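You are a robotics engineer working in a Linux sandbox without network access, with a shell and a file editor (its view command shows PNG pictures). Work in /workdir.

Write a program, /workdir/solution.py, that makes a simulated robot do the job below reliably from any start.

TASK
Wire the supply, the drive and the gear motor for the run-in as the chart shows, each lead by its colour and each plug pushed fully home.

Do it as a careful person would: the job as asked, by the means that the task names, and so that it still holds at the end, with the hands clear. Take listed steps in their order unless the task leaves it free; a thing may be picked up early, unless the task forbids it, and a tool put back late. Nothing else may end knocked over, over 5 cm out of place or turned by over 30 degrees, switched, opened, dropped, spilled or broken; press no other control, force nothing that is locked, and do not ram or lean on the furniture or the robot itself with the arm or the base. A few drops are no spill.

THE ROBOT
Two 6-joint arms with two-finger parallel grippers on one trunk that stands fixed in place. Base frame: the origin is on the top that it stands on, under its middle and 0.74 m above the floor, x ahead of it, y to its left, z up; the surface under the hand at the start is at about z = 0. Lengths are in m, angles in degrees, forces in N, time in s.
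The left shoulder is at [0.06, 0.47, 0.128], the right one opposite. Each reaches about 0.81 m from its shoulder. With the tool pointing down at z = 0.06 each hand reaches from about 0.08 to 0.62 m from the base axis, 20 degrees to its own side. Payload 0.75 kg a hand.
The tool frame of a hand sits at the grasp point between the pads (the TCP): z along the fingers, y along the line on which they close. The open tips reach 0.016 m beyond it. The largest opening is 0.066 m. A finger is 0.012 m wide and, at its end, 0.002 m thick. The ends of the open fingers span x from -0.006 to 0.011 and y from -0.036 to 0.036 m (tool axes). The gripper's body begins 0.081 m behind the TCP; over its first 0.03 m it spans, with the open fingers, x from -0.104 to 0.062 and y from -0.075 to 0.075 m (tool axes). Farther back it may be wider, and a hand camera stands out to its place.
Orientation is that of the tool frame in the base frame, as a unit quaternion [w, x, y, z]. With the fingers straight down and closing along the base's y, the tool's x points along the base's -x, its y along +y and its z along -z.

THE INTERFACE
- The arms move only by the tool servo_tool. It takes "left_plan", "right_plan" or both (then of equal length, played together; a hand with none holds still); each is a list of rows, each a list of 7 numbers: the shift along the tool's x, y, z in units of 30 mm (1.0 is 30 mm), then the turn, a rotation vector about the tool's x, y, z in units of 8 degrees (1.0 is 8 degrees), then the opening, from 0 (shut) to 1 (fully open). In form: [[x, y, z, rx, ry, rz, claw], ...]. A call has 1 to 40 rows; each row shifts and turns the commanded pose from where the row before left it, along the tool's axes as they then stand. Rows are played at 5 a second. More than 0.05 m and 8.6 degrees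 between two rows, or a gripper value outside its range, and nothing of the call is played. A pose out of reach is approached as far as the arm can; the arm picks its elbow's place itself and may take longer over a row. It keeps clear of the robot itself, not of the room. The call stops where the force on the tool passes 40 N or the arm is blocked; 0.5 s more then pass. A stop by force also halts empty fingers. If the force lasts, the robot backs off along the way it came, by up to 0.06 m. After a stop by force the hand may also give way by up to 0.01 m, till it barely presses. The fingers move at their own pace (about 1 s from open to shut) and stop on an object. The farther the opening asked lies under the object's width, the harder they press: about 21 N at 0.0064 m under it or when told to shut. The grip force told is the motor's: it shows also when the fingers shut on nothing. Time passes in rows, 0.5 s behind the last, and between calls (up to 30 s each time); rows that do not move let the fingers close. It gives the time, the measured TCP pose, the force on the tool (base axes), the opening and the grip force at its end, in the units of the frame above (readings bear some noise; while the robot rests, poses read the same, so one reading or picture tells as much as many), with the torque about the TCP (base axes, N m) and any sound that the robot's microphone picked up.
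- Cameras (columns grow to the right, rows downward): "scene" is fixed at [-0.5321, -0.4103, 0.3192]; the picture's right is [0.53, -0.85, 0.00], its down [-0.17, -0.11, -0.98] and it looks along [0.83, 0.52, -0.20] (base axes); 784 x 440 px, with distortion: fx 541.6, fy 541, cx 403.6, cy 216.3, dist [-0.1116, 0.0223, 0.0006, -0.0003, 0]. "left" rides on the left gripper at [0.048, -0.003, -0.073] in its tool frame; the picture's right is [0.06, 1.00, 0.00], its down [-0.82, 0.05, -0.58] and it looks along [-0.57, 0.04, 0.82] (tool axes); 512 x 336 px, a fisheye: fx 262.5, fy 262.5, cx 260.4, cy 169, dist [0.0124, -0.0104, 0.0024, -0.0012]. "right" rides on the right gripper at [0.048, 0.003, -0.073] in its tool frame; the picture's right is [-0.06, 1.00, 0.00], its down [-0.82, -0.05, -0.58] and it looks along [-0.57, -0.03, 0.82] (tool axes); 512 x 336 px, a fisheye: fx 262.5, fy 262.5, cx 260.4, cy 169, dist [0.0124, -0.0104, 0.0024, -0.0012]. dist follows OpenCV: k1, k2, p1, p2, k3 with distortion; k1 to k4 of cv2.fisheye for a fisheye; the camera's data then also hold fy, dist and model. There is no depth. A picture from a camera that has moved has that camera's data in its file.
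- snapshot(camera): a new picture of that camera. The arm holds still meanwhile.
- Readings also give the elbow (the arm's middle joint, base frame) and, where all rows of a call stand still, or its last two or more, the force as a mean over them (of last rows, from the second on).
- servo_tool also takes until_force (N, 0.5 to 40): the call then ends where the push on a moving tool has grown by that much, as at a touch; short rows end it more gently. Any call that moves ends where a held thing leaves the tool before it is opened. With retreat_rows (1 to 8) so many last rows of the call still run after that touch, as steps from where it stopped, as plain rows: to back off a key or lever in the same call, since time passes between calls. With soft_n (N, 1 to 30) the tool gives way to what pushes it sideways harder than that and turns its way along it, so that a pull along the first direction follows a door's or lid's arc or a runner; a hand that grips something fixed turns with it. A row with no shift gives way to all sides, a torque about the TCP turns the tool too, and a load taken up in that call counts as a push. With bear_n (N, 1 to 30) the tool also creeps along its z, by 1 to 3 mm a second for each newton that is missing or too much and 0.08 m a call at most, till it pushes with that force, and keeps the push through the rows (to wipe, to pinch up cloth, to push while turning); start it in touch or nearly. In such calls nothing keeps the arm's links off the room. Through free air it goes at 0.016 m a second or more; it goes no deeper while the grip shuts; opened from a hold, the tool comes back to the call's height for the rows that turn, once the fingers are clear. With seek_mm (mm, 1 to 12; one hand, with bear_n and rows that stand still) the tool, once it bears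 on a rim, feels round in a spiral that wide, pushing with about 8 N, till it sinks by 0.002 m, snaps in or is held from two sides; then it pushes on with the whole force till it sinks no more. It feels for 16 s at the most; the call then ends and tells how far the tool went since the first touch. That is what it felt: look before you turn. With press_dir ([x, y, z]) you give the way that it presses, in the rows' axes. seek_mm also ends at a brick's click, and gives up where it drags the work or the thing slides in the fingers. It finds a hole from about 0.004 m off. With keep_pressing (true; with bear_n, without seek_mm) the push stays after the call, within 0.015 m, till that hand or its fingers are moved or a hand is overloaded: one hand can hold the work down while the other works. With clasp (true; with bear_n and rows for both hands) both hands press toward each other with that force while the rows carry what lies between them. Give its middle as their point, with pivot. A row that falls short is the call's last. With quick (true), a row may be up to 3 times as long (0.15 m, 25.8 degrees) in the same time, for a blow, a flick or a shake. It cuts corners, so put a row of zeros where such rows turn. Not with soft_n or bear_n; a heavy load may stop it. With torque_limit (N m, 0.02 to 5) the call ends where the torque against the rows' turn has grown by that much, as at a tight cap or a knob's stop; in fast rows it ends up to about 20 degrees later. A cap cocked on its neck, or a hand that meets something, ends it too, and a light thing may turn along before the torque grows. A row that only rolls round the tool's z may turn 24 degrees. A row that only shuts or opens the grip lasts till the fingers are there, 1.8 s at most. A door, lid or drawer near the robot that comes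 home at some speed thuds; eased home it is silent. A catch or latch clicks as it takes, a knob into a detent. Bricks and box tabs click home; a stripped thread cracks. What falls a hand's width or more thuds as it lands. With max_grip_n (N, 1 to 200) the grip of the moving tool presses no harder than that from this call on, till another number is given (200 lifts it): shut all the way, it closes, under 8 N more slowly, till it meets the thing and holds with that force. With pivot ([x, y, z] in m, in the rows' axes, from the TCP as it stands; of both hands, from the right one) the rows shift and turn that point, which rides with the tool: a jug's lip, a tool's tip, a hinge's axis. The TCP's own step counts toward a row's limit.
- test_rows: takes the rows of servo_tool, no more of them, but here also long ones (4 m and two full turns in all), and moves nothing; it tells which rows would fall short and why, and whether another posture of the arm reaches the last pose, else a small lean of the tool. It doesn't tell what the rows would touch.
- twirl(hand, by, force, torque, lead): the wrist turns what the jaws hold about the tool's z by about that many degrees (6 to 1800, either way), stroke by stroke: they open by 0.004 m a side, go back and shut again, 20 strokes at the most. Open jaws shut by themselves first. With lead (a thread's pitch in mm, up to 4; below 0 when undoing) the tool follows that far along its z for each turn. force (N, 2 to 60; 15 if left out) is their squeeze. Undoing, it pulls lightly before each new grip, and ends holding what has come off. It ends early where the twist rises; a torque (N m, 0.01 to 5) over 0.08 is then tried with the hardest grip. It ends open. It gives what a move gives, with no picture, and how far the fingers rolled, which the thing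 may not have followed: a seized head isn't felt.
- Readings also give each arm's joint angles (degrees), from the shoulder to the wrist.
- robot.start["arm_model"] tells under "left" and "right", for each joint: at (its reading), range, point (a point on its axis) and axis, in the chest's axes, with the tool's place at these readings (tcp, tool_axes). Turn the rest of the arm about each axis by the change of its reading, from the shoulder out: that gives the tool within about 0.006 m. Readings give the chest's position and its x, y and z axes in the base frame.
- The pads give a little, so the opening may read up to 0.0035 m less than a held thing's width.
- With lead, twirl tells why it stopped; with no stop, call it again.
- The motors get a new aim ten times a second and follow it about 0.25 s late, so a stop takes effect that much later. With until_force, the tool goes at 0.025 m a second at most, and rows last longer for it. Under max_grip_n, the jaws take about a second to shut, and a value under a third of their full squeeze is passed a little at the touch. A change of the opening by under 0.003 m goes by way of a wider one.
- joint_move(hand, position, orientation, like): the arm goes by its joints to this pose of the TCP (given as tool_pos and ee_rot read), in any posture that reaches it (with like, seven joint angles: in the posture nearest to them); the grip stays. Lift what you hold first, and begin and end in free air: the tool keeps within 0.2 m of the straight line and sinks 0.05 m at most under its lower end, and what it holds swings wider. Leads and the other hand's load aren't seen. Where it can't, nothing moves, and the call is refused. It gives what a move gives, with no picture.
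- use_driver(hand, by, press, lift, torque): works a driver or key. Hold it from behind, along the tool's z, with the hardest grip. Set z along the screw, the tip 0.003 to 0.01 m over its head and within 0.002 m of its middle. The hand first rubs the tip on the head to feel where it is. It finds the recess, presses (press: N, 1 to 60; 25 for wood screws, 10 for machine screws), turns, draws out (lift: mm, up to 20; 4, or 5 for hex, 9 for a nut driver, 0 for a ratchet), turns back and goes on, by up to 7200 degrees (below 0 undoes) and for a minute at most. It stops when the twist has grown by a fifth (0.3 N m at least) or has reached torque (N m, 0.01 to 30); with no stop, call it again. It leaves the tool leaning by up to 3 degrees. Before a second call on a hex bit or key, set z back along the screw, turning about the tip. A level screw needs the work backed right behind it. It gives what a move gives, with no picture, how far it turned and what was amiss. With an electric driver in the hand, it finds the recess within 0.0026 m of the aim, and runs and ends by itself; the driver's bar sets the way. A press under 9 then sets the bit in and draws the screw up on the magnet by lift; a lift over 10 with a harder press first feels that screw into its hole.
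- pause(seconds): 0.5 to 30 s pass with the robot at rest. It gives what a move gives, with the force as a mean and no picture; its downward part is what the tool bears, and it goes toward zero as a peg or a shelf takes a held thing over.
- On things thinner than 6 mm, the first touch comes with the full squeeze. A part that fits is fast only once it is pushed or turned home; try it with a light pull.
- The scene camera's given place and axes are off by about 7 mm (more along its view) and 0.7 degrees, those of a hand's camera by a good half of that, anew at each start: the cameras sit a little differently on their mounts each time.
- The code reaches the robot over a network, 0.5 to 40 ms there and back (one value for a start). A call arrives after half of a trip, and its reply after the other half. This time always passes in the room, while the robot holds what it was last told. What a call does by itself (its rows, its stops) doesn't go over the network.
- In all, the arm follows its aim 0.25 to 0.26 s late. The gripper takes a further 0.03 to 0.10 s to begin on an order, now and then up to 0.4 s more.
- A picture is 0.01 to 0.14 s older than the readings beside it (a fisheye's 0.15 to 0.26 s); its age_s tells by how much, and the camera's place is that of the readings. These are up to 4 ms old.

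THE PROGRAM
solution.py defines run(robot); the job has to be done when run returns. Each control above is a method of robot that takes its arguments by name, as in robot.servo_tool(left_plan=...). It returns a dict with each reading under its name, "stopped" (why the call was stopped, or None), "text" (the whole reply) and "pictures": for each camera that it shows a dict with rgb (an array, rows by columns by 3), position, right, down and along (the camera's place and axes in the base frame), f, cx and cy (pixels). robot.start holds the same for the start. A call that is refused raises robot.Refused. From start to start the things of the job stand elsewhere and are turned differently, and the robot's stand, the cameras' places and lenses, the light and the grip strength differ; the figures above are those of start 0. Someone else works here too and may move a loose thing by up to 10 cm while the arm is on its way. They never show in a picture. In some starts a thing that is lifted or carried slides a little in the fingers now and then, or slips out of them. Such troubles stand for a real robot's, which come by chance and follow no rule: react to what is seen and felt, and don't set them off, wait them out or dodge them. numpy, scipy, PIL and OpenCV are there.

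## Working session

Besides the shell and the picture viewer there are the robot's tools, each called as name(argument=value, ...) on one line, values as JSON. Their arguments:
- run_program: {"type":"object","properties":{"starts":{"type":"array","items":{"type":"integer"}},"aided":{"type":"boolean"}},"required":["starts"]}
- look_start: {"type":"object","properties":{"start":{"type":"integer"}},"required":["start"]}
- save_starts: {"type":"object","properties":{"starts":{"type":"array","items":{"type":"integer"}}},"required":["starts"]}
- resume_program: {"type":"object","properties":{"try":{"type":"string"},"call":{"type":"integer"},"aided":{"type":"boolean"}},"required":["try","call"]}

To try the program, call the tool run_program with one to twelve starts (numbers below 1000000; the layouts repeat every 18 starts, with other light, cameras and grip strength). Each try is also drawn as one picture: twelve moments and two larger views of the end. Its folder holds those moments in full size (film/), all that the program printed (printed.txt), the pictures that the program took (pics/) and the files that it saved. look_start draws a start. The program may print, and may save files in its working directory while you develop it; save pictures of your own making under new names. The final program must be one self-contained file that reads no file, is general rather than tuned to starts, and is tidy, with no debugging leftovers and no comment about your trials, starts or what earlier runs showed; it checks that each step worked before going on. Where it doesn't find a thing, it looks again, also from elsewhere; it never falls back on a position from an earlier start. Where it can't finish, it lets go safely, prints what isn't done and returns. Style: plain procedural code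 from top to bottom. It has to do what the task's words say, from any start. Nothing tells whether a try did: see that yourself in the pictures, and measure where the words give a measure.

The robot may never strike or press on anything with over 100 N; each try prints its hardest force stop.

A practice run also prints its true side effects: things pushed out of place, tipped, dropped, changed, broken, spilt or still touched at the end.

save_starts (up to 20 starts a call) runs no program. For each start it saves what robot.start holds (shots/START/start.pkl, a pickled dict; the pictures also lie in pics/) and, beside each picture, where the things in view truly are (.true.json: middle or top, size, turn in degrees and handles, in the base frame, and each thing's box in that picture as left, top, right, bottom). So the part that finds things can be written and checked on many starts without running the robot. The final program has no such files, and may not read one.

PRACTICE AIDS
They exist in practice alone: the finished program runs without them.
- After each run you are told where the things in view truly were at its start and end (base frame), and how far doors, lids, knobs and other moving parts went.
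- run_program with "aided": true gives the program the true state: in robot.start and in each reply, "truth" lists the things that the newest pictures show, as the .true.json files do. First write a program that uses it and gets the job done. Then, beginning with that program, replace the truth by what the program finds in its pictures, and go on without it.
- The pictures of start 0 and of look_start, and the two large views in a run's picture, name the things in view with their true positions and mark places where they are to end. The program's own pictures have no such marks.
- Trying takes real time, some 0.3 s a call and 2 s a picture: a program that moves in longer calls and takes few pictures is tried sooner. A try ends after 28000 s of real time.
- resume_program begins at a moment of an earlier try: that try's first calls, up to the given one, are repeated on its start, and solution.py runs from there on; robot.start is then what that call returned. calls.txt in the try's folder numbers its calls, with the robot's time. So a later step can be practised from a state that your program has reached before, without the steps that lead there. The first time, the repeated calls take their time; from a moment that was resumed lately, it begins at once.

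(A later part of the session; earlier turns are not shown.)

```bash
cd /workdir; cat src/c_move.py src/d_calib.py
```

```text
# ---------------------------------------------------------------- moving the arms

def take_reading(job, reply):
    """Keep the joint angles (sharpened by the finer reading of the tool's place) and the grip of both arms."""
    for hand in HANDS:
        q = np.delete(np.array(reply[hand + "_joint angles"], float), 2)
        slope = jacobian(hand, q)[:3]
        miss = reply[hand + "_tool_pos"] - forward(hand, q)[0]
        job[hand]["q"] = q + slope.T @ np.linalg.solve(slope @ slope.T + 0.003 ** 2 * np.eye(3), miss)
        job[hand]["opening"] = reply[hand + "_opening"]
        job[hand]["force"] = np.array(reply.get(hand + "_mean force", reply[hand + "_wrist_force"]), float)


def footing(hand, bench, errors):
    """The pose that takes places worked out from an arm's joints into the bench frame."""
    tilt = turn([errors[15], errors[16], 0.0])
    return compose(invert(bench_pose(bench)), (shoulder(hand) - tilt @ shoulder(hand) + errors[12:15], tilt))


def tool(job, hand, q=None):
    """The true pose of the tool in the bench frame."""
    arm = job[hand]
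    return compose(arm["footing"], forward(hand, (arm["q"] if q is None else q) + arm["errors"][:6]))


def joints_for(job, hand, pose):
    """The joint readings at which the tool truly has this pose, or None where the arm cannot."""
    q = inverse(hand, compose(invert(job[hand]["footing"]), pose))
    if q is None:
        return None
    q = q - job[hand]["errors"][:6]
    return q if np.all(q > JOINT_LOW) and np.all(q < JOINT_HIGH) else None


def friction_band(hand, q):
    """How far each joint's command leads it at rest under its load, and how much more it takes to move it."""
    out = np.hypot(*(arm_chain(hand, q)[1] - shoulder(hand))[:2])
    return np.array([0.0, 0.25 - 3.2 * out, -0.45, -0.1, 0.0, 0.0]), np.array([0.11, 0.3 + 1.7 * out, 0.32, 0.04, 0.04, 0.04])


def send(job, hand, aims, opening=None, rest=1):
    """Play commanded joint angles as rows and wait; True if the arm was not stopped."""
    arm = job[hand]
    arm["claw"] = arm["claw"] if opening is None else float(np.clip(opening / FULL_OPENING, 0, 1))
    rows, last = [], forward(hand, arm["aim"])
    for aim in aims:
        goal = forward(hand, aim)
        spin = turn_of(last[1].T @ goal[1])
        parts = int(max(np.linalg.norm(goal[0] - last[0]) / 0.045, np.linalg.norm(spin) / 8.2)) + 1
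        for part in range(parts):
            axes = last[1] @ turn(spin * part / parts)
            rows.append([*(axes.T @ (goal[0] - last[0]) / parts / 0.03), *(spin / parts / 8), arm["claw"]])
        last, arm["aim"] = goal, aim
    rows += [[0.0] * 6 + [arm["claw"]]] * rest
    for first in range(0, len(rows), 40):
        reply = job["robot"].servo_tool(**{hand + "_plan": np.array(rows[first:first + 40]).tolist()})
        take_reading(job, reply)
        job["heard"] += " " + str(reply.get("heard", ""))
        if reply["stopped"] or any("out of reach" in key for key in reply):
            arm["aim"] = arm["q"].copy()
            arm["unsure"] = not (reply["stopped"] and "now the measured one" in reply["stopped"])
            return False
    return True


def follow(job, hand, path, opening=None, rest=1, learn=0.7):
    """Lead the joints through these angles, each command ahead by the joint's friction, and learn that friction.

    The motors' aims follow a command only once it is some way off, so the wrist rolls a little before the last one.
    """
    arm = job[hand]
    aims, last, way = [], arm["q"], np.zeros(6, int)
    for q in path:
        way = np.where(abs(q - last) > 0.02, np.sign(q - last), way).astype(int)
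        sag, friction = friction_band(hand, q)
        aims.append(q + sag + way * friction + arm["lag"][0] + way * arm["lag"][1])
        last = q
    free = send(job, hand, aims[:-1] + [aims[-1] + [0, 0, 0, 0, 0, ROLL_BACK], aims[-1]], opening, rest)
    if free:
        miss = learn * np.clip(last - arm["q"], -0.6, 0.6)
        arm["lag"] += [miss * np.r_[0.7 * abs(way[:3]), 1, 1, 0.5], miss * np.r_[0.3 * way[:3], 0, 0, 0]]
        arm["lag"] = np.clip(arm["lag"], [[-1.2], [-0.08]], [[1.2], [0.3]])
    return free


def wound_heading(job, hand, q):
    """The tool's heading, counted on beyond half a turn as the wrist rolls."""
    rough = SIDE[hand] * (q[5] - q[0]) - job["bench"][2]
    return rough + wrap(tool_angles(tool(job, hand, q)[1])[0] - rough)


def straight_path(job, hand, start, goal, step=0.02):
    """Joint angles along the straight line between two sets of joint angles, or None where it leaves the reach."""
    ends = []
    for q in (start, goal):
        place, axes = tool(job, hand, q)
        ends.append(np.r_[place, wound_heading(job, hand, q), tool_angles(axes)[1:]])
    change = ends[1] - ends[0]
    count = int(max(np.linalg.norm(change[:3]) / step, np.linalg.norm(change[3:]) / 7.0)) + 1
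    path = []
    for k in range(1, count):
        between = ends[0] + change * k / count
        path.append(joints_for(job, hand, (between[:3], tool_axes(*between[3:]))))
    return None if any(q is None for q in path) else path + [goal]


def nudge_for(job, hand, pose, point):
    """The joint step that brings a point of the tool to its place in this pose; the angles count for less."""
    arm = job[hand]
    now = tool(job, hand)
    to_bench = arm["footing"][1]
    slope = jacobian(hand, arm["q"] + arm["errors"][:6])
    spin = to_bench @ slope[3:]
    shift = to_bench @ slope[:3] + np.cross(np.radians(spin.T), now[1] @ point).T
    miss = np.r_[(apply(pose, point) - apply(now, point)) / 0.0003, turn_of(pose[1] @ now[1].T) / 0.6]
    slope = np.vstack([shift / 0.0003, spin / 0.6])
    return np.linalg.solve(slope.T @ slope + 0.05 * np.eye(6), slope.T @ miss)


ROLL_BACK = 1.6


# ---------------------------------------------------------------- calibration on the sockets

def camera_in_tool(arm, errors=None):
    errors = arm["errors"] if errors is None else errors
    return arm["mount"][0] + errors[6:9], arm["mount"][1] @ turn(errors[9:12])


def camera_of(job, view, bench=None, errors=None):
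    """The true pose in the bench frame of the camera that took a view."""
    arm = job[view["hand"]]
    errors = arm["errors"] if errors is None else errors
    foot = arm["footing"] if bench is None else footing(view["hand"], bench, errors)
    return compose(foot, compose(forward(view["hand"], view["q"] + errors[:6]), camera_in_tool(arm, errors)))


def look(job, hand):
    view = dict(job["robot"].snapshot(camera=hand)["pictures"][hand])
    view.update(hand=hand, q=job[hand]["q"].copy(), opening=job[hand]["opening"])
    view["image"] = np.asarray(view["rgb"], np.float32)
    view["open"] = finger_distance(job, view)
    return view


def finger_outlines(opening, corners=None):
    """The outlines of both fingers as their camera sees them, in the tool's frame."""
    outline = FINGER_OUTLINE[:corners] + [0, opening / 2, 0]
    points = np.concatenate([np.linspace(a, b, 4, endpoint=False) + (b - a) / 8 for a, b in zip(outline, outline[1:])])
    return np.array([points, points * [1, -1, 1]])


def finger_distance(job, view):
    """For each pixel, how far it lies from the fingers and the dark corners of the picture."""
    arm = job[view["hand"]]
    rows, columns = np.indices(view["rgb"].shape[:2])
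    clear = (np.hypot(columns - view["cx"], rows - view["cy"]) < 1.11 * view["f"]).astype(np.uint8)
    for outline in project(view, apply(invert(camera_in_tool(arm)), finger_outlines(view["opening"]))):
        cv2.fillPoly(clear, [np.round(outline).astype(np.int32)], 0)
    return cv2.distanceTransform(clear, cv2.DIST_L2, 3) - (0 if arm["fingers"] else 14)


def finger_edges(job, views):
    """Points on the outline of the open fingers, from the brightest value of each pixel in these views."""
    view = dict(views[-1], image=np.max([view["image"] for view in views], axis=0))
    points = finger_outlines(view["opening"], 4)
    pixels = project(view, apply(invert(camera_in_tool(job[view["hand"]])), points))
    normals = unit(np.gradient(pixels, axis=1)[..., ::-1] * [1, -1]) * [[[1]], [[-1]]]
    edges = []
    for finger, outline, outward in zip(points, pixels, normals):
        shifts = np.stack(np.meshgrid(*[np.arange(-30, 31.0)] * 2), axis=-1).reshape(-1, 1, 2)
        bright = ramp(view["image"].max(axis=-1), 45, 80)
        step = (sample(bright, outline + shifts + 3 * outward) - sample(bright, outline + shifts - 3 * outward)).sum(axis=1)
        found, rating = find_edges(view, outline + shifts[np.argmax(step)], outward, 5,
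                                   lambda inner, outer: ramp(outer.max(axis=-1) / (inner.max(axis=-1) + 1), 1.3, 1.6))
        edges.append((finger[rating > 0.5], found[rating > 0.5], outward[rating > 0.5]))
    return [view] + [np.concatenate(pair) for pair in zip(*edges)]


def find_edges(view, pixels, normals, reach, is_edge):
    """Along each outward normal, the sub-pixel place of the nearest step from a thing to its surroundings.

    is_edge(inner, outer) rates the colours on both sides of a step from 0 to 1.  Gives the places and their ratings.
    """
    steps = np.arange(-reach - 3, reach + 3.01, 0.5)
    profile = sample(view["image"], pixels[:, None] + normals[:, None] * steps[:, None])
    inner, outer = (profile[:, 1:-11] + profile[:, :-12]) / 2, (profile[:, 11:-1] + profile[:, 12:]) / 2
    rating = is_edge(inner, outer)
    sharpness = np.linalg.norm(profile[:, 8:-4] - profile[:, 4:-8], axis=-1)
    best = np.argmax(rating * sharpness * (1 - 0.4 * abs(steps[6:-6]) / reach), axis=1)
    each = np.arange(len(pixels))
    inner, outer = inner[each, best], outer[each, best]
    window = profile[each[:, None], best[:, None] + np.arange(2, 11)]
    across = outer - inner
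    weights = across + 2.0 * (across @ [0.3, 0.59, 0.11])[:, None] * [0.9, 1.77, 0.33]
    share = ((window - inner[:, None]) * weights[:, None]).sum(-1) / ((across * weights).sum(-1)[:, None] + 1e-6)
    places = pixels + normals * (steps[6:-6][best] + 2.25 - 0.5 * np.clip(share, -0.2, 1.2).sum(axis=1))[:, None]
    return places, rating[each, best] * ramp(np.linalg.norm(across, axis=-1), 8, 20) * inside(view, places, 4)


def disc_rim(name, count=32, radius=DISC_RADIUS):
    angles = np.arange(count) * 2 * np.pi / count
    return socket_place(name) + radius * np.c_[0 * angles, np.cos(angles), np.sin(angles)]


def outline_normals(outline):
    along = np.roll(outline, -1, axis=0) - np.roll(outline, 1, axis=0)
    normals = unit(along[:, ::-1] * [1, -1])
    return normals * np.sign((normals * (outline - outline.mean(axis=0))).sum())


def face_likeness(rgb):
    top, low = rgb.max(axis=-1), rgb.min(axis=-1)
    return ramp((top - low) / (top + 10), 0.42, 0.3) * ramp(rgb[..., 1], 26, 40)


def disc_edges(view, camera, search):
    """Points of the discs' rims, their pixels and normals; search is how many pixels the camera may be off."""
    to_camera, rims = invert(camera), {}
    for name in SOCKETS:
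        sight = camera[0] - socket_place(name)
        outline = project(view, apply(to_camera, disc_rim(name)))
        if -unit(sight)[0] > 0.22 and np.linalg.norm(sight) < 0.42 and inside(view, outline.mean(axis=0), 0):
            rims[name] = outline
    scores = {}
    for name, outline in rims.items():
        middle = outline.mean(axis=0)
        shifts = np.stack(np.meshgrid(*[np.arange(-search, search + 1.0)] * 2), axis=-1)[..., None, :]
        like = likeness(view["image"], SOCKETS[name][0]) * (view["open"] > 1)
        inner = sample(like, middle + 0.72 * (outline[::2] - middle) + shifts)
        outer = sample(face_likeness(view["image"]) * (1 - like), middle + 1.3 * (outline[::2] - middle) + shifts)
        scores[name] = (inner * outer).mean(axis=-1)
    found = []
    if scores:
        together = sum(ndimage.maximum_filter(score, 1 + search // 3) ** 2 for score in scores.values())
        near = together > together.max() - 1e-6
        near = ndimage.binary_dilation(near, np.ones((3, 3)), iterations=1 + search // 5)
    for name, score in scores.items():
        score = ndimage.gaussian_filter(score, 1.0) * near
        row, column = np.unravel_index(np.argmax(score), score.shape)
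        if score[row, column] < (0.5 if search > 8 else 0.2):
            continue
        colour, normals = SOCKETS[name][0], outline_normals(rims[name])
        pixels, rating = find_edges(
            view, rims[name] + [column - search, row - search], normals, 3,
            lambda inner, outer: likeness(inner, colour) * face_likeness(outer) * ramp(outer[..., 1] / (inner.min(axis=-1) + 4), 1.4, 2))
        good = (rating > 0.5) & (sample(view["open"], pixels) > 4)
        if good.sum() >= 9:
            found.append((name, disc_rim(name)[good], pixels[good], normals[good]))
    return found


def edge_misses(view, to_camera, points, pixels, normals):
    return ((project(view, apply(to_camera, points)) - pixels) * normals).sum(axis=-1)


def disc_misses(view, camera, discs):
    points, pixels, normals = (np.concatenate([disc[k] for disc in discs]) for k in (1, 2, 3))
    return edge_misses(view, invert(camera), points, pixels, normals)


def calibrate(job):
    """Fit the bench's place, the joints' zero errors and the cameras' mounts to all views of the discs."""
    views = [view for view in job["views"] if view["discs"]]
    spread = np.r_[0.015, 0.015, 1.0, np.tile(np.r_[0.8, 0.8, 0.8, 2.0, 2.0, 3.0, [0.004] * 3, [0.3] * 3, [0.002] * 3, 0.25, 0.25, 0.3], 2)]
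    whiteners = []

    def misses(x, view, wobble=0.0):
        errors = x[3:].reshape(2, -1)[HANDS.index(view["hand"])]
        return disc_misses(view, camera_of(job, dict(view, q=view["q"] + wobble), x[:3], errors), view["discs"]) + errors[17]

    def residual(x):
        parts = [whitener @ misses(x, view) for whitener, view in zip(whiteners, views)]
        for hand, errors in zip(HANDS, x[3:].reshape(2, -1)):
            if job[hand]["fingers"]:
                view, *edges = job[hand]["fingers"]
                parts.append(edge_misses(view, invert(camera_in_tool(job[hand], errors)), *edges) / 0.7)
        return np.concatenate(parts + [np.zeros(0)])

    x = np.r_[job["bench"], job["left"]["errors"], job["right"]["errors"]]
    for view in views:
        slope = np.array([misses(x, view, step) - misses(x, view) for step in np.eye(6) * JOINT_WOBBLE])
        sizes, ways = np.linalg.eigh(slope.T @ slope + EDGE_NOISE ** 2 * np.eye(slope.shape[1]))
        whiteners.append((ways / np.sqrt(sizes)) @ ways.T)
    x = least_squares(residual, x, np.r_[job["rough bench"], np.zeros(36)], spread, rounds=5)
    job["bench"] = x[:3]
    for hand, errors in zip(HANDS, x[3:].reshape(2, -1)):
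        job[hand].update(errors=errors, footing=footing(hand, x[:3], errors))


JOINT_WOBBLE = 0.05
EDGE_NOISE = 0.4
FINGER_OUTLINE = np.array([[-0.0197, 0.0051, -0.035], [-0.0018, 0.0, 0.0152], [0.0085, 0.0, 0.0162], [0.0186, 0.023, -0.035],
                           [0.0252, 0.0254, -0.0435], [0.0274, 0.027, -0.054], [0.0178, 0.0275, -0.059], [0.0174, 0.028, -0.085],
                           [-0.037, 0.01, -0.085], [-0.0197, 0.0051, -0.035]])
```

```bash
cd /workdir; cat src/e_plug.py src/f_route.py
```

```text
# ---------------------------------------------------------------- measuring a plug

def plug_parts(colour):
    """Surface points of a plug's body and strain relief; x runs toward the pin from the front of the body."""
    angles = (np.arange(32) + 0.5) * 2 * np.pi / 32
    ring = np.c_[0 * angles, np.cos(angles), np.sin(angles)]
    half_width, half_height, corner, bevel = BOX_BODY if colour == "green" else ROUND_BODY
    core = np.sign(ring) * [0, half_width - corner, half_height - corner]
    stations = [(0, bevel), (0.3 * bevel, 0.3 * bevel), (bevel, 0), (BODY_LENGTH / 2, 0)]
    body = [core + ring * (corner - inset) - [x, 0, 0] for back, inset in stations for x in (back, BODY_LENGTH - back)]
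    relief = [ring * 0.0045 - [BODY_LENGTH, 0, 0], ring * CABLE_RADIUS - [BODY_LENGTH + RELIEF_LENGTH, 0, 0]]
    return np.concatenate(body), np.concatenate(relief)


def plug_outline(view, colour, seen):
    """Points on the outline of a plug at this pose in the camera's frame, with their pixels and outward normals."""
    parts = plug_parts(colour)
    hulls = []
    for part in parts:
        corners = project(view, apply(seen, part)).astype(np.float32)
        order = cv2.convexHull(corners, returnPoints=False).ravel()
        hulls.append((part[np.r_[order, order[0]]], corners[np.r_[order, order[0]]]))
    outline = []
    for (points, corners), (_, other) in zip(hulls, hulls[::-1]):
        run = np.r_[0, np.cumsum(np.linalg.norm(np.diff(corners, axis=0), axis=1))]
        marks = np.arange(0, run[-1], max(2.0, run[-1] / 80))
        points = np.stack([np.interp(marks, run, column) for column in points.T], axis=-1)
        pixels = project(view, apply(seen, points))
        free = np.array([cv2.pointPolygonTest(other, tuple(pixel.tolist()), True) < -2.5 for pixel in pixels])
        free &= points[:, 0] > 0.001 - BODY_LENGTH - RELIEF_LENGTH
        outline.append((points[free], pixels[free], outline_normals(pixels)[free]))
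    return [np.concatenate(pair) for pair in zip(*outline)]


def dark_likeness(rgb):
    """Black plastic: dark, and not the blue of the bench in shadow."""
    r, g, b = np.moveaxis(np.asarray(rgb, np.float32), -1, 0)
    spread = (np.maximum(np.maximum(r, g), b) - np.minimum(np.minimum(r, g), b)) / (np.maximum(r, b) + 12)
    return ramp(g, 95, 70) * ramp(spread, 0.3, 0.18)


def lead_likeness(rgb, colour):
    return dark_likeness(rgb) if colour == "black" else likeness(rgb, colour)


def plug_edges(view, colour, seen, reach):
    def is_edge(inner, outer):
        if colour == "black":
            return lead_likeness(inner, colour) * ramp(outer.max(axis=-1) - inner.max(axis=-1), 8, 20)
        return lead_likeness(inner, colour) * (1 - lead_likeness(outer, colour))

    points, pixels, normals = plug_outline(view, colour, seen)
    pixels, rating = find_edges(view, pixels, normals, reach, is_edge)
    visible = sample(view["open"], pixels) > 2
    good = visible & (rating > 0.4)
    return points[good], pixels[good], normals[good], max(visible.sum(), len(good) // 2, 1)


def shifted(pose, x):
    """A plug's pose, shifted along and turned about its own axes at the middle of its body."""
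    middle = np.array([-BODY_LENGTH / 2, 0.0, 0.0])
    return compose(pose, (x[:3] + middle - turn(x[3:6]) @ middle, turn(x[3:6])))


def fit_plug(view, colour, camera, pose, spread, reaches=(7, 4, 3), touching=False):
    """Fit a plug's outline, starting at a pose known within the spread; also gives the share of the outline found.

    The outline may seem a little swollen, most at the sides.  A touching plug has the tip of its pin on the face.
    """
    def misses(x):
        sideways = abs(points[:, 1]) / LYING_HEIGHT
        swell = x[6] + sideways ** 2 * (x[7] + x[8] * (1 + 2 * points[:, 0] / BODY_LENGTH))
        return edge_misses(view, compose(to_camera, shifted(pose, x)), points, pixels, normals) + swell

    def residual(x):
        gap = apply(shifted(pose, x), [PIN_LENGTH[colour], 0, 0])[0] - 0.0004
        return np.r_[misses(x) / (EDGE_NOISE * np.sqrt(max(len(points) / 25, 1))), touching * gap / 0.0004]

    x, to_camera, share = np.zeros(9), invert(camera), 0.0
    for reach in reaches:
        points, pixels, normals, count = plug_edges(view, colour, compose(to_camera, shifted(pose, x)), reach)
        if len(points) < 10:
            return pose, 0.0
        x = least_squares(residual, x, np.zeros(9), np.r_[spread, 0.25, 0.5, 0.4], rounds=3)
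        share = np.sum(abs(misses(x)) < 1.2) / count
    return shifted(pose, x), share


BODY_LENGTH = 0.0297
ROUND_BODY = (0.0079, 0.0079, 0.0079, 0.0012)
BOX_BODY = (0.0078, 0.0073, 0.0015, 0.0015)
BOX_SHELL = (0.0055, 0.0035)
RELIEF_LENGTH = 0.011
PIN_LENGTH = {"red": 0.0132, "black": 0.0132, "orange": 0.0088, "green": 0.0122}
LYING_HEIGHT = 0.0075
CABLE_RADIUS = 0.0023


# ---------------------------------------------------------------- keeping clear

def hand_balls(opening):
    """Balls (middle in the tool's frame, radius) that cover the fingers, the gripper and the wrist."""
    finger = np.array([[-0.004, 0.001, 0.014, 0.002], [0.004, 0.001, 0.014, 0.002], [0.001, 0.005, 0.002, 0.007],
                       [0.0, 0.008, -0.013, 0.011], [-0.001, 0.012, -0.032, 0.016], [0.0, 0.011, -0.055, 0.02]])
    finger[:, 1] += opening / 2
    body = [[0, y, -0.1, 0.025] for y in (-0.055, -0.02, 0.02, 0.055)]
    body += [[x, 0, -0.11, 0.032] for x in (-0.08, -0.045, 0.04)] + [[0.048, 0, -0.085, 0.024]]
    return np.vstack([finger, finger * [1, -1, 1, 1], body, [[0, 0, -0.145, 0.04], [0, 0, -HAND_LENGTH, 0.04]]])


def arm_balls(job, hand, q, opening):
    """The balls of the hand with its load and, last, eight along the arm, in the bench frame."""
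    elbow, wrist, pose = arm_chain(hand, q + job[hand]["errors"][:6])
    balls = np.vstack([*job[hand]["load"], hand_balls(opening)])
    links = np.vstack([np.linspace(wrist, elbow, 6)[1:], np.linspace(elbow, shoulder(hand), 5)[1:4]])
    return apply(job[hand]["footing"], np.vstack([apply(pose, balls[:, :3]), links])), np.r_[balls[:, 3], [0.033] * 8]


def box_distance(points, boxes):
    beyond = np.maximum(boxes[:, 0] - points[..., None, :], points[..., None, :] - boxes[:, 1])
    return (np.linalg.norm(np.maximum(beyond, 0), axis=-1) + np.minimum(beyond.max(axis=-1), 0)).min(axis=-1)


def drum_distance(points, drums):
    off = np.linalg.norm(points[..., None, :2] - drums[:, :2], axis=-1) - drums[:, 2]
    above = points[..., 2:] - drums[:, 3]
    return (np.hypot(np.maximum(off, 0), np.maximum(above, 0)) + np.minimum(np.maximum(off, above), 0)).min(axis=-1)


def robot_distance(points):
    """Distance of points in the base frame from the robot's post and from the feet of the post and the arms."""
    post = np.hypot(points[..., 0] + POST_LEAN * (points[..., 2] - 0.085), points[..., 1]) - 0.022
    return np.minimum(post, drum_distance(points, ROBOT_FEET))


def standing_boxes(job):
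    plugs = [socket_place(name) + [[-0.045, -0.009, -0.009], [0, 0.009, 0.009]] for name in job["plugged"]]
    return np.array(list(BOXES) + plugs)


def clearance(job, hand, q, opening):
    """The least gap between an arm and the things around it; only the fingers may come down to the bench.

    The robot keeps clear of itself by its own readings.
    """
    points, radii = arm_balls(job, hand, q, opening)
    other, pose, balls = HANDS[hand == "left"], forward(hand, q), hand_balls(opening)
    others, other_radii = arm_balls(job, other, job[other]["q"], FULL_OPENING)
    chart = np.max([(points - [0.1, 0, 0]) @ [-0.87, 0, 0.5], points[:, 2] - 0.29, abs(points[:, 1]) - 0.33], axis=0)
    return min((np.minimum(box_distance(points, standing_boxes(job)), chart) - radii).min(),
               (points[:, 2] - radii)[radii > 0.02].min() - 0.012,
               (robot_distance(apply(pose, balls[:, :3])) - balls[:, 3]).min(),
               robot_distance(apply(bench_pose(job["bench"]), points[-8:-3])).min() - 0.07,
               (np.linalg.norm(points[:, None] - others, axis=-1) - radii[:, None] - other_radii).min() - 0.02)


def feasible(job, hand, pose, opening, margin):
    """Joint angles for a pose that is in reach and clear by the margin, else None."""
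    q = joints_for(job, hand, pose)
    if q is None or np.min([q - JOINT_LOW, JOINT_HIGH - q]) < min(3.0, 600 * margin):
        return None
    return q if clearance(job, hand, q, opening) >= margin else None


def ways_round(job, hand, start, goal):
    """Lists of joint angles to pass between two postures: straight, then ever higher and wider."""
    yield []
    ends = [tool(job, hand, q) for q in (start, goal)]
    for height in (0.11, 0.17, 0.24, 0.33):
        lifted = [(np.r_[place[:2], max(place[2], height)], axes) for place, axes in ends]
        drawn = [(np.r_[np.clip(place[0], -0.13, -0.1), place[1:]], axes) for place, axes in lifted]
        for poses in (lifted[:1], lifted[1:], lifted, drawn, [lifted[0], *drawn, lifted[1]]):
            stops = [joints_for(job, hand, pose) for pose in poses]
            if all(q is not None for q in stops):
                yield stops
    for height in (0.2, 0.33):
        raised = [raised_posture(hand, q, height) for q in (start, goal)]
        yield raised
        yield [raised[0], np.r_[raised[0][:5], raised[1][5]], raised[1]]


def raised_posture(hand, q, height):
    """Fingers straight down at this height, with the same swing of the arm and roll of the wrist."""
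    out = np.clip(np.hypot(*(arm_chain(hand, q)[1] - shoulder(hand))[:2]), 0.2, 0.4)
    plain = inverse(hand, (np.r_[shoulder(hand)[:2] + [out, 0], height], tool_axes(0)))
    return np.r_[q[0], plain[1:5], q[5]]


def route(job, hand, start, goal, opening, margin):
    """A clear path of joint angles from one posture to another, or None."""
    needed = min(margin, *(clearance(job, hand, q, opening) - 0.002 for q in (start, goal)))
    lowest = min(tool(job, hand, q)[0][2] for q in (start, goal)) - 0.005
    for stops in ways_round(job, hand, start, goal):
        path = []
        for a, b in zip([start] + stops, stops + [goal]):
            leg = straight_path(job, hand, a, b)
            path += leg or list(np.linspace(a, b, int(abs(b - a).max() / 3) + 2)[1:])
        if all(clearance(job, hand, q, opening) >= needed and tool(job, hand, q)[0][2] > min(lowest, 0.1) for q in path):
            return path
    return None


def take_over(job, hand, rise=0.01):
    """Give the arm a known command just above where it stands."""
    place, axes = forward(hand, job[hand]["q"])
    aim = inverse(hand, (place + [0, 0, rise], axes))
    aim = job[hand]["q"] if aim is None else aim
    place, axes = forward(hand, aim)
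    quaternion = np.roll(Rotation.from_matrix(axes).as_quat(), 1)
    try:
        take_reading(job, job["robot"].joint_move(hand=hand, position=place.tolist(), orientation=quaternion.tolist()))
    except job["robot"].Refused:
        aim = job[hand]["q"]
    job[hand].update(aim=aim.copy(), unsure=False)


def go(job, hand, goal, opening=None, margin=0.015):
    """Travel to these joint angles through free air; True if the arm got there."""
    arm = job[hand]
    for _ in range(2):
        if arm["unsure"]:
            take_over(job, hand)
        path = route(job, hand, arm["q"], goal, max(arm["opening"], opening or 0), margin)
        if path is None:
            return False
        if follow(job, hand, path, opening, rest=2):
            return True
        if arm["load"] and arm["opening"] < 0.008:
            break
    return False


def slide(job, hand, pose, opening=None, rest=1, learn=0.6):
    """Move the tool straight to a pose close by; True if it got there unhindered."""
    if job[hand]["unsure"]:
        take_over(job, hand, 0.0)
    goal = joints_for(job, hand, pose)
    path = None if goal is None else straight_path(job, hand, job[hand]["q"], goal, 0.008)
    return path is not None and follow(job, hand, path, opening, rest, learn)


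def park(job, hand):
    goal = raised_posture(hand, np.zeros(6), 0.32)
    return abs(job[hand]["q"] - goal).max() < 3 or go(job, hand, goal)


def work_with(job, hand):
    """Get the other arm out of this one's way."""
    park(job, HANDS[hand == "left"])
    job["working"] = hand


def nearest_posture(job, hand, place, heading, pitch, opening, margin):
    """Joint angles at or near a wished pose that are in reach and clear, or None."""
    options = itertools.product((0, 0.03, -0.03, 0.06), (0, 0.04, -0.04, 0.08, -0.08), (0, 0.03, 0.06), (0, -15, 15, -30),
                                (0, 15, -15, 30, -30), (0, 25, -25))
    for *shift, lean, roll, swing in sorted(options, key=lambda x: np.linalg.norm(np.divide(x, [.03, .04, .03, 12, 15, 20]))):
        q = feasible(job, hand, (np.add(place, shift), tool_axes(heading + swing, pitch + lean, roll)), opening, margin)
        if q is not None:
            return q
    return None


BOXES = np.array([[[0, 0.164, 0], [0.12, 0.334, 0.11]], [[0, -0.115, 0], [0.07, 0.115, 0.1]],
                  [[0, -0.305, 0], [0.05, -0.175, 0.097]], [[0.05, -0.41, 0], [0.18, -0.26, 0.14]],
                  [[0.047, -0.362, 0], [0.12, -0.288, 0.255]]])
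ROBOT_FEET = np.array([[0, 0, 0.057, 0.058], [-0.004, 0, 0.035, 0.085]] + [
    [x, y, radius, height] for y in (0.47, -0.47)
    for x, radius, height in ((0.066, 0.12, 0.012), (0.062, 0.112, 0.088), (0.06, 0.05, 0.17), (-0.08, 0.11, 0.08))])
POST_LEAN = 0.31
```

```bash
cd /workdir; cat src/g_start.py src/h_find.py
```

```text
# ---------------------------------------------------------------- getting ready

def new_job(robot):
    job = {"robot": robot, "views": [], "plugged": [], "bench": None, "heard": "", "working": None, "failed": [], "steps": 0, "last roll": 0,
           "chart": dict(CHART), "map": {}, "lying": {}, "expected": {}, "setbacks": dict.fromkeys(COLOURS, 0)}
    for colour in COLOURS:
        forget(job, colour)
    for hand in HANDS:
        job[hand] = {"errors": np.zeros(18), "lag": np.zeros((2, 6)), "claw": 1.0, "fingers": None, "unsure": True, "load": []}
    take_reading(job, robot.start)
    for hand in HANDS:
        job[hand]["mount"] = compose(invert(forward(hand, job[hand]["q"])), given_camera(robot.start["pictures"][hand]))
    return job


def assume_bench(job, place):
    job["bench"] = job["rough bench"] = place
    for hand in HANDS:
        job[hand]["footing"] = footing(hand, place, job[hand]["errors"])


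def own_side(job, hand):
    """1 where the arm stands at the left end of the row of sockets, -1 at the right end."""
    return np.sign(apply(invert(bench_pose(job["bench"])), shoulder(hand))[1])


def learn_arm(job, hand):
    """Look at the sockets from several sides, to learn how the arm and its camera truly stand."""
    side, views = own_side(job, hand), []
    for x, y, z, heading, pitch in CALIBRATION_POSES:
        known = sum(len(view["discs"]) for view in views) >= 6
        margin = 0.02 if known else 0.045
        goal = nearest_posture(job, hand, (x, side * y, z), side * heading, pitch, FULL_OPENING, margin)
        if goal is None or not go(job, hand, goal, FULL_OPENING, margin):
            continue
        view = look(job, hand)
        view.update(discs=disc_edges(view, camera_of(job, view), 16 if known else 45), survey=z > 0.12)
        views.append(view)
        job["views"].append(view)
        if len(views) > 2:
            job[hand]["fingers"] = finger_edges(job, views)
        calibrate(job)
    for view in views:
        view["open"] = finger_distance(job, view)
        view["discs"] = disc_edges(view, camera_of(job, view), 6)
    calibrate(job)
    return sum(len(view["discs"]) for view in views) >= 8


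def get_ready(job):
    """Find the sockets, learn both arms on them and find the leads; False if the sockets are not found."""
    place = find_bench(job["robot"].start["pictures"]["scene"])
    if place is None:
        return False
    assume_bench(job, place)
    for hand in HANDS:
        work_with(job, hand)
        learn_arm(job, hand)
    for view in job["views"]:
        if view["survey"]:
            notice(job, view)
    return True


CHART = {"red": ("24 V", "+"), "black": ("0 V", "-"), "orange": ("MOTOR", "motor POWER"), "green": ("ENCODER", "motor ENCODER")}
CALIBRATION_POSES = ((-0.1, 0.17, 0.19, 0, 0), (-0.1, 0.03, 0.15, 0, 8), (-0.09, 0.12, 0.1, -50, 5), (-0.06, 0.04, 0.075, 0, 15),
                     (-0.1, 0.12, 0.1, 50, 5), (-0.075, 0.24, 0.08, 0, 22), (-0.14, 0.25, 0.2, 0, -15), (-0.12, 0.08, 0.2, 0, -20))


# ---------------------------------------------------------------- finding the leads

def on_map(layer, points):
    return sample(layer, (points[..., 1::-1] - MAP_GRID[0, 0, 1::-1]) / MAP_CELL)


def in_sight(job, view, camera, points):
    """Which points near the bench the view shows from above, with nothing in the way."""
    seen = apply(invert(camera), points)
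    pixels, sight = project(view, seen), camera[0] - points
    shown = inside(view, pixels, 2) & (unit(seen)[..., 2] > 0.3) & (unit(sight)[..., 2] > 0.5)
    shown[shown] = sample(view["open"], pixels[shown]) > 2
    for rise in (0.0, 0.018, 0.036, 0.046, 0.07, 0.095, 0.14):
        between = points[shown] + sight[shown] * np.minimum(rise / sight[shown][:, 2:], 1)
        shown[shown] = np.minimum(box_distance(between, standing_boxes(job)), robot_distance(apply(bench_pose(job["bench"]), between))) > 0.002
    return shown


def overhead(view, camera, shown, height):
    """The view as from straight above at this height: how much each shown cell of the map has each lead's colour."""
    colours = np.zeros(MAP_GRID.shape)
    colours[shown] = sample(view["image"], project(view, apply(invert(camera), MAP_GRID[shown] + [0, 0, height])))
    layers = {colour: lead_likeness(colours, colour) * shown for colour in COLOURS}
    value = colours.max(axis=-1)
    dark_line = ramp(value / (ndimage.grey_closing(value, 6) + 1), 0.8, 0.64) * ndimage.minimum_filter(shown, 5)
    coloured = ndimage.maximum_filter(np.max([layers[colour] for colour in COLOURS if colour != "black"], axis=0), 4)
    layers["black"] = np.maximum(layers["black"], dark_line) * (1 - ramp(coloured, 0.1, 0.5))
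    return layers


def lying(place, heading, height):
    return np.r_[place[:2], height], rot_z(heading)


def heading_of(pose):
    return np.degrees(np.arctan2(pose[1][1, 0], pose[1][0, 0]))


def middle_of(plug):
    return apply(plug, [-BODY_LENGTH / 2, 0, 0])


def roll_of(pose):
    return np.degrees(np.arctan2(pose[1][2, 1], pose[1][2, 2]))


def on_edge(plug, roll):
    """A plug at the same place on the bench, rolled by this angle."""
    height = LYING_HEIGHT * abs(rot_x(roll)[1, 1:]).sum()
    return np.r_[plug[0][:2], height], rot_z(heading_of(plug)) @ rot_x(roll)


def on_its_side(plug):
    return abs(roll_of(plug)) > 30


def shows_roll(view, camera, plug):
    """Whether a view is from near and above a plug, so that it tells a broad face from a narrow one."""
    sight = apply(invert(on_edge(plug, 0)), camera[0])
    return (np.linalg.norm(sight) < 0.19 and abs(sight[1]) < 0.45 * sight[2]
            and inside(view, project(view, apply(invert(camera), plug[0])), 25))


def shell_match(view, camera, plug):
    """How well the bare metal ahead of the green plug agrees with an oblong shell at this pose."""
    corners = list(itertools.product((0, PIN_LENGTH["green"]), *[(half, -half) for half in BOX_SHELL]))
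    pixels = np.round(8 * project(view, apply(compose(invert(camera), plug), corners))).astype(np.int32)
    mask = cv2.fillPoly(np.zeros(view["open"].shape, np.uint8), [cv2.convexHull(pixels)], 1, shift=3)
    warmth = view["image"][..., 0] / (view["image"][..., 2] + 1)
    bare = 1 - ndimage.maximum_filter(np.maximum(likeness(view["image"], "green"), ramp(warmth, 1.2, 1.4)), 3)
    around = warmth[(cv2.dilate(mask, np.ones((25, 25))) > 0) & (bare > 0.9)]
    return np.sum((ramp(warmth - np.median(around), 0.04, 0.14) - 0.5) * bare * mask) if len(around) else 0.0


def fit_lying(view, camera, colour, plug):
    """The pose of a plug on the bench and how well it fits.  The square green one may lie on an edge or on its side."""
    flat, share = fit_plug(view, colour, camera, on_edge(plug, 0), [0.005, 0.005, 0.0003, 0.1, 0.5, 8], (8, 4, 3))
    fits = [(on_edge(flat, 0), share)]
    if colour != "green" or np.linalg.norm(camera[0] - plug[0]) > 0.19:
        return fits[0]
    for roll in (0, -25, 25, 45):
        start = moved(on_edge(flat, roll), (camera[0] - flat[0]) * [1, 1, 0] * 0.00006 * abs(roll) / camera[0][2])
        pose, share = fit_plug(view, colour, camera, start, [0.004, 0.004, 0.001, 10, 5, 8], (8, 5, 3, 3))
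        roll = wrap(4 * roll_of(pose)) / 4
        fits.append((on_edge(pose, roll * (abs(roll) > 12)), share - 0.05))
    pose, share = max(fits, key=lambda fit: fit[1])
    other = rolled(pose, -np.copysign(90, roll_of(pose)))
    if shows_roll(view, camera, pose) and shell_match(view, camera, other) > max(40, 0.92 * shell_match(view, camera, pose)):
        return other, share
    return pose, share


def plugs_in(view, camera, colour, layer):
    """The plugs of a colour in a view, as thick patches with a cable leaving them, each with how well it fits."""
    mask = cv2.morphologyEx((layer > 0.5).astype(np.uint8), cv2.MORPH_CLOSE, np.ones((3, 3)))
    thickness = ndimage.gaussian_filter(cv2.distanceTransform(mask, cv2.DIST_L2, 5), 1.0) * MAP_CELL
    thickness[ndimage.maximum_filter(thickness, 21) > 0.016] = 0
    headings, plugs = np.arange(0, 360, 5), []
    ways = np.array([rot_z(heading)[:, 0] for heading in headings])
    for _ in range(5):
        peak, thick = MAP_GRID.reshape(-1, 3)[thickness.argmax()], thickness.max()
        if thick < 0.0052:
            break
        middle = MAP_GRID[(np.linalg.norm(MAP_GRID - peak, axis=-1) < 0.022) & (thickness > 0.65 * thick)].mean(axis=0)
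        thickness[np.minimum(*np.linalg.norm([MAP_GRID - middle, MAP_GRID - peak], axis=-1)) < 0.02] = 0
        tails = on_map(layer, middle - ways[:, None] * np.linspace(0.02, 0.034, 8)[:, None]).mean(axis=1)
        tails = ndimage.gaussian_filter1d(tails, 1.0, mode="wrap")
        best = np.flatnonzero((tails == ndimage.maximum_filter1d(tails, 9, mode="wrap")) & (tails > max(0.25, 0.6 * tails.max())))
        fits = [fit_lying(view, camera, colour, lying(middle + ways[k] * BODY_LENGTH / 2, headings[k], LYING_HEIGHT))
                for k in best[:3]]
        plugs += [(plug, share * ramp(on_map(layer, apply(plug, TAIL_POINTS)).mean(), 0.2, 0.6)) for plug, share in fits]
    return distinct([(plug, share) for plug, share in plugs if share > 0.5])


def distinct(plugs):
    """Of the plugs that share a place, the one that fits best; the best come first."""
    kept = []
    for plug, share in sorted(plugs, key=lambda fit: -fit[1]):
        if all(np.linalg.norm(middle_of(plug) - middle_of(other)) > 0.035 for other, _ in kept):
            kept.append((plug, share))
    return kept


def notice(job, view):
    """Bring the map of the cables and the list of the lying plugs up to date with a view.

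    A wired lead hangs in the air, at no certain height, so it is drawn wide.
    """
    camera = camera_of(job, view)
    shown = in_sight(job, view, camera, MAP_GRID + [0, 0, ARC_HEIGHT])
    layers = overhead(view, camera, shown, ARC_HEIGHT)
    for colour in wired(job):
        arc = layers[colour] * (abs(beyond_arc(job, colour, MAP_GRID)) < 0.06)
        job["map"][colour][shown] = ndimage.maximum_filter(ramp(arc, 0.4, 0.8), 7)[shown]
    shown = in_sight(job, view, camera, MAP_GRID + [0, 0, LYING_HEIGHT])
    cables, layers = (overhead(view, camera, shown, height) for height in (CABLE_RADIUS, LYING_HEIGHT))
    for colour in (colour for colour in COLOURS if open_sockets(job, colour)):
        job["map"][colour][shown] = cables[colour][shown]
        still = [(plug, share * (1 - 0.3 * on_map(1.0 * shown, apply(plug, BODY_POINTS)).min())) for plug, share in job["lying"][colour]
                 if on_map(shown * (1 - layers[colour]), apply(plug, BODY_POINTS)).mean() < 0.5]
        found = [(plug if shows_roll(view, camera, plug) else as_before(job, colour, plug), share)
                 for plug, share in plugs_in(view, camera, colour, layers[colour])]
        job["lying"][colour] = distinct(found + still)


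def as_before(job, colour, plug):
    """A plug with the roll that it had when last seen at this place."""
    known = [other for other, _ in job["lying"][colour] if np.linalg.norm((middle_of(other) - middle_of(plug))[:2]) < 0.008]
    return on_edge(plug, roll_of(known[0])) if known else plug


def open_sockets(job, colour):
    return [name for name in job["chart"][colour] if name not in job["plugged"]]


def filled_sockets(job, colour):
    return [name for name in job["chart"][colour] if name in job["plugged"]]


def forget(job, colour):
    job["map"][colour], job["lying"][colour] = np.zeros(MAP_GRID.shape[:2]), []


def cable_spots(job, colour):
    """Poses on straight, bare stretches of a cable, each with how clear it lies."""
    layers = job["map"]
    crowd = np.max([layers[each] for each in COLOURS], axis=0)
    offsets = np.stack(np.meshgrid(*[np.arange(-7, 8) * MAP_CELL] * 2, indexing="ij"), axis=-1)
    scores = []
    for heading in range(0, 180, 10):
        along, across = np.moveaxis(abs(offsets @ rot_z(heading)[:2, :2]), -1, 0)
        line = ramp(along, 0.012, 0.01) * ramp(across, 0.002, 0.0)
        flanks = ramp(along, 0.009, 0.007) * ramp(abs(across - 0.009), 0.003, 0.002)
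        scores.append(cv2.filter2D(layers[colour], -1, line / line.sum()) - 1.5 * cv2.filter2D(crowd, -1, flanks / flanks.sum()))
    score, headings, spots = np.max(scores, axis=0), 10 * np.argmax(scores, axis=0), []
    while score.max() > 0.35:
        cell = np.unravel_index(np.argmax(score), score.shape)
        spots.append((lying(MAP_GRID[cell], headings[cell], CABLE_RADIUS), score[cell]))
        score[max(cell[0] - 4, 0):cell[0] + 5, max(cell[1] - 4, 0):cell[1] + 5] = 0
    return spots


def free_plugs(job, colour):
    return [plug for plug, _ in job["lying"][colour][:len(open_sockets(job, colour))]]


def socket_for(job, colour, plug):
    """The left end of a lead goes to its left socket, so that the cable makes no loop."""
    names = sorted(open_sockets(job, colour), key=lambda name: SOCKETS[name][1])
    others = [middle_of(other) for other in free_plugs(job, colour) if other is not plug]
    outward = middle_of(plug) - others[0] if others else plug[1][:, 0]
    return names[-1 if outward[1] > 0 else 0]


def next_socket(job, colour):
    return max(open_sockets(job, colour), key=lambda name: abs(SOCKETS[name][1]))


def next_plugs(job, colour):
    """The plugs of a lead that may go in now: that for the outer socket first, unless it keeps failing."""
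    return [plug for plug in free_plugs(job, colour)
            if socket_for(job, colour, plug) == next_socket(job, colour) or job["setbacks"][colour] >= PATIENCE]


def survey(job, colour):
    """Look down on the bench from one place after another, the likeliest first, until a lead's free plugs are found."""
    near = expected_place(job, colour)
    places = [(rank + abs(middle - near[0]) / 0.06 + abs(own_side(job, hand) * y - near[1]) / 0.1 + 0.5 * (hand != job["working"]),
               hand, x, y, z, heading, pitch) for hand in HANDS for rank, middle, x, y, z, heading, pitch in SURVEY_POSES]
    for tried, (_, hand, x, y, z, heading, pitch) in enumerate(sorted(places)[:5 + 3 * job["setbacks"][colour]]):
        if len(free_plugs(job, colour)) == len(open_sockets(job, colour)) or (tried > 1 and next_plugs(job, colour)):
            return
        work_with(job, hand)
        side = own_side(job, hand)
        goal = nearest_posture(job, hand, (x, side * y, z), side * heading, pitch, FULL_OPENING, 0.02)
        if goal is not None and go(job, hand, goal, FULL_OPENING):
            notice(job, look(job, hand))
            note("survey", hand, x, y, pitch, [(middle_of(plug)[:2].round(3).tolist(), round(heading_of(plug)), round(roll_of(plug)), round(float(share), 2)) for plug, share in job["lying"][colour]])


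def expected_place(job, colour):
    return job["expected"].get(colour, before_socket(next_socket(job, colour)))


def hidden_plug(job, colour):
    """Where a plug that was not made out most likely lies: where its lead is thickest, near the place expected."""
    score = ndimage.gaussian_filter(job["map"][colour], 2.5) - np.linalg.norm(MAP_GRID - expected_place(job, colour), axis=-1)
    known = [middle_of(plug) for plug in free_plugs(job, colour)]
    for place in known + [socket_place(name) * [1, 1, 0] for name in job["plugged"]]:
        score[np.linalg.norm(MAP_GRID - place, axis=-1) < 0.05] = -np.inf
    place = MAP_GRID.reshape(-1, 3)[score.argmax()]
    way = min((place - spot[0] for spot, _ in cable_spots(job, colour)), key=lambda way: abs(np.linalg.norm(way) - 0.05), default=place)
    return lying(place + unit(way) * BODY_LENGTH / 2, np.degrees(np.arctan2(way[1], way[0])), LYING_HEIGHT)


def crowding(job, colour, points):
    """How much of these places the other leads cover."""
    return np.max([on_map(job["map"][other], points) for other in COLOURS if other != colour], axis=0).mean()


def before_socket(name):
    return socket_place(name) - [0.06, 0, 0]


def beyond_arc(job, colour, place):
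    """How far a place lies outside the half ellipse in which a lead hangs once both its plugs are in; inside, below 0."""
    ends, place = [SOCKETS[name][1] for name in job["chart"][colour]], np.asarray(place)
    radius, half = CABLE_LENGTH / np.pi, abs(ends[0] - ends[1]) / 2
    out = np.minimum(place[..., 0] + BODY_LENGTH + RELIEF_LENGTH, 0) / np.sqrt(2 * radius ** 2 - half ** 2)
    return (np.hypot(out, (place[..., 1] - np.mean(ends)) / half) - 1) * radius


def curl_cost(colour, names, plug):
    """A cost for slack between the sockets and the square plug: a slack cable curls, and turns that plug on its side."""
    back = [-BODY_LENGTH - RELIEF_LENGTH, 0, 0]
    slack = [CABLE_LENGTH - np.linalg.norm(apply(plug, back) - socket_place(name) - back) for name in names]
    return max(max(slack, default=0.0) - 0.045, 0.0) / 0.012 if colour == "green" else 0.0


def wired(job):
    return [colour for colour in COLOURS if not open_sockets(job, colour)]


def under_arcs(job, colours, place):
    """How much (0 to 1) the arc of one of these leads hangs in the way of fingers at a place."""
    return max([ramp(abs(beyond_arc(job, colour, place)), 0.04, 0.018) for colour in colours], default=0.0)


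def across_arcs(job, place, goal):
    """Whether the arc of a wired lead hangs between two places."""
    return any(beyond_arc(job, colour, place) * beyond_arc(job, colour, goal) < 0 for colour in wired(job))


CABLE_LENGTH = 0.31
PATIENCE = 5
ARC_HEIGHT = 0.03
MAP_CELL = 0.002
MAP_GRID = np.stack(np.meshgrid(np.arange(-0.34, 0.008, MAP_CELL), np.arange(-0.5, 0.5, MAP_CELL), 0.0, indexing="ij"), axis=-1)[:, :, 0]
TAIL_POINTS = np.linspace([-0.033, 0, 0], [-0.044, 0, 0], 5)
BODY_POINTS = np.linspace([-0.005, -0.004, 0], [-0.025, 0.004, 0], 5)
SURVEY_POSES = ((0, -0.09, -0.11, 0.21, 0.19, 0, 0), (0, -0.09, -0.11, 0.06, 0.19, 0, 0), (0, -0.18, -0.14, 0.25, 0.2, 0, -20),
                (0, -0.18, -0.13, 0.1, 0.2, 0, -20), (1.5, -0.1, -0.05, 0.2, 0.16, 0, -20), (1.5, -0.1, -0.05, 0.06, 0.16, 0, -20),
                (1.5, -0.06, -0.08, 0.33, 0.17, 0, 0), (3, -0.12, -0.12, 0.1, 0.14, -50, 0), (3, -0.12, -0.12, 0.2, 0.14, 40, 0),
                (3, -0.26, -0.2, 0.2, 0.2, 0, -25))
```

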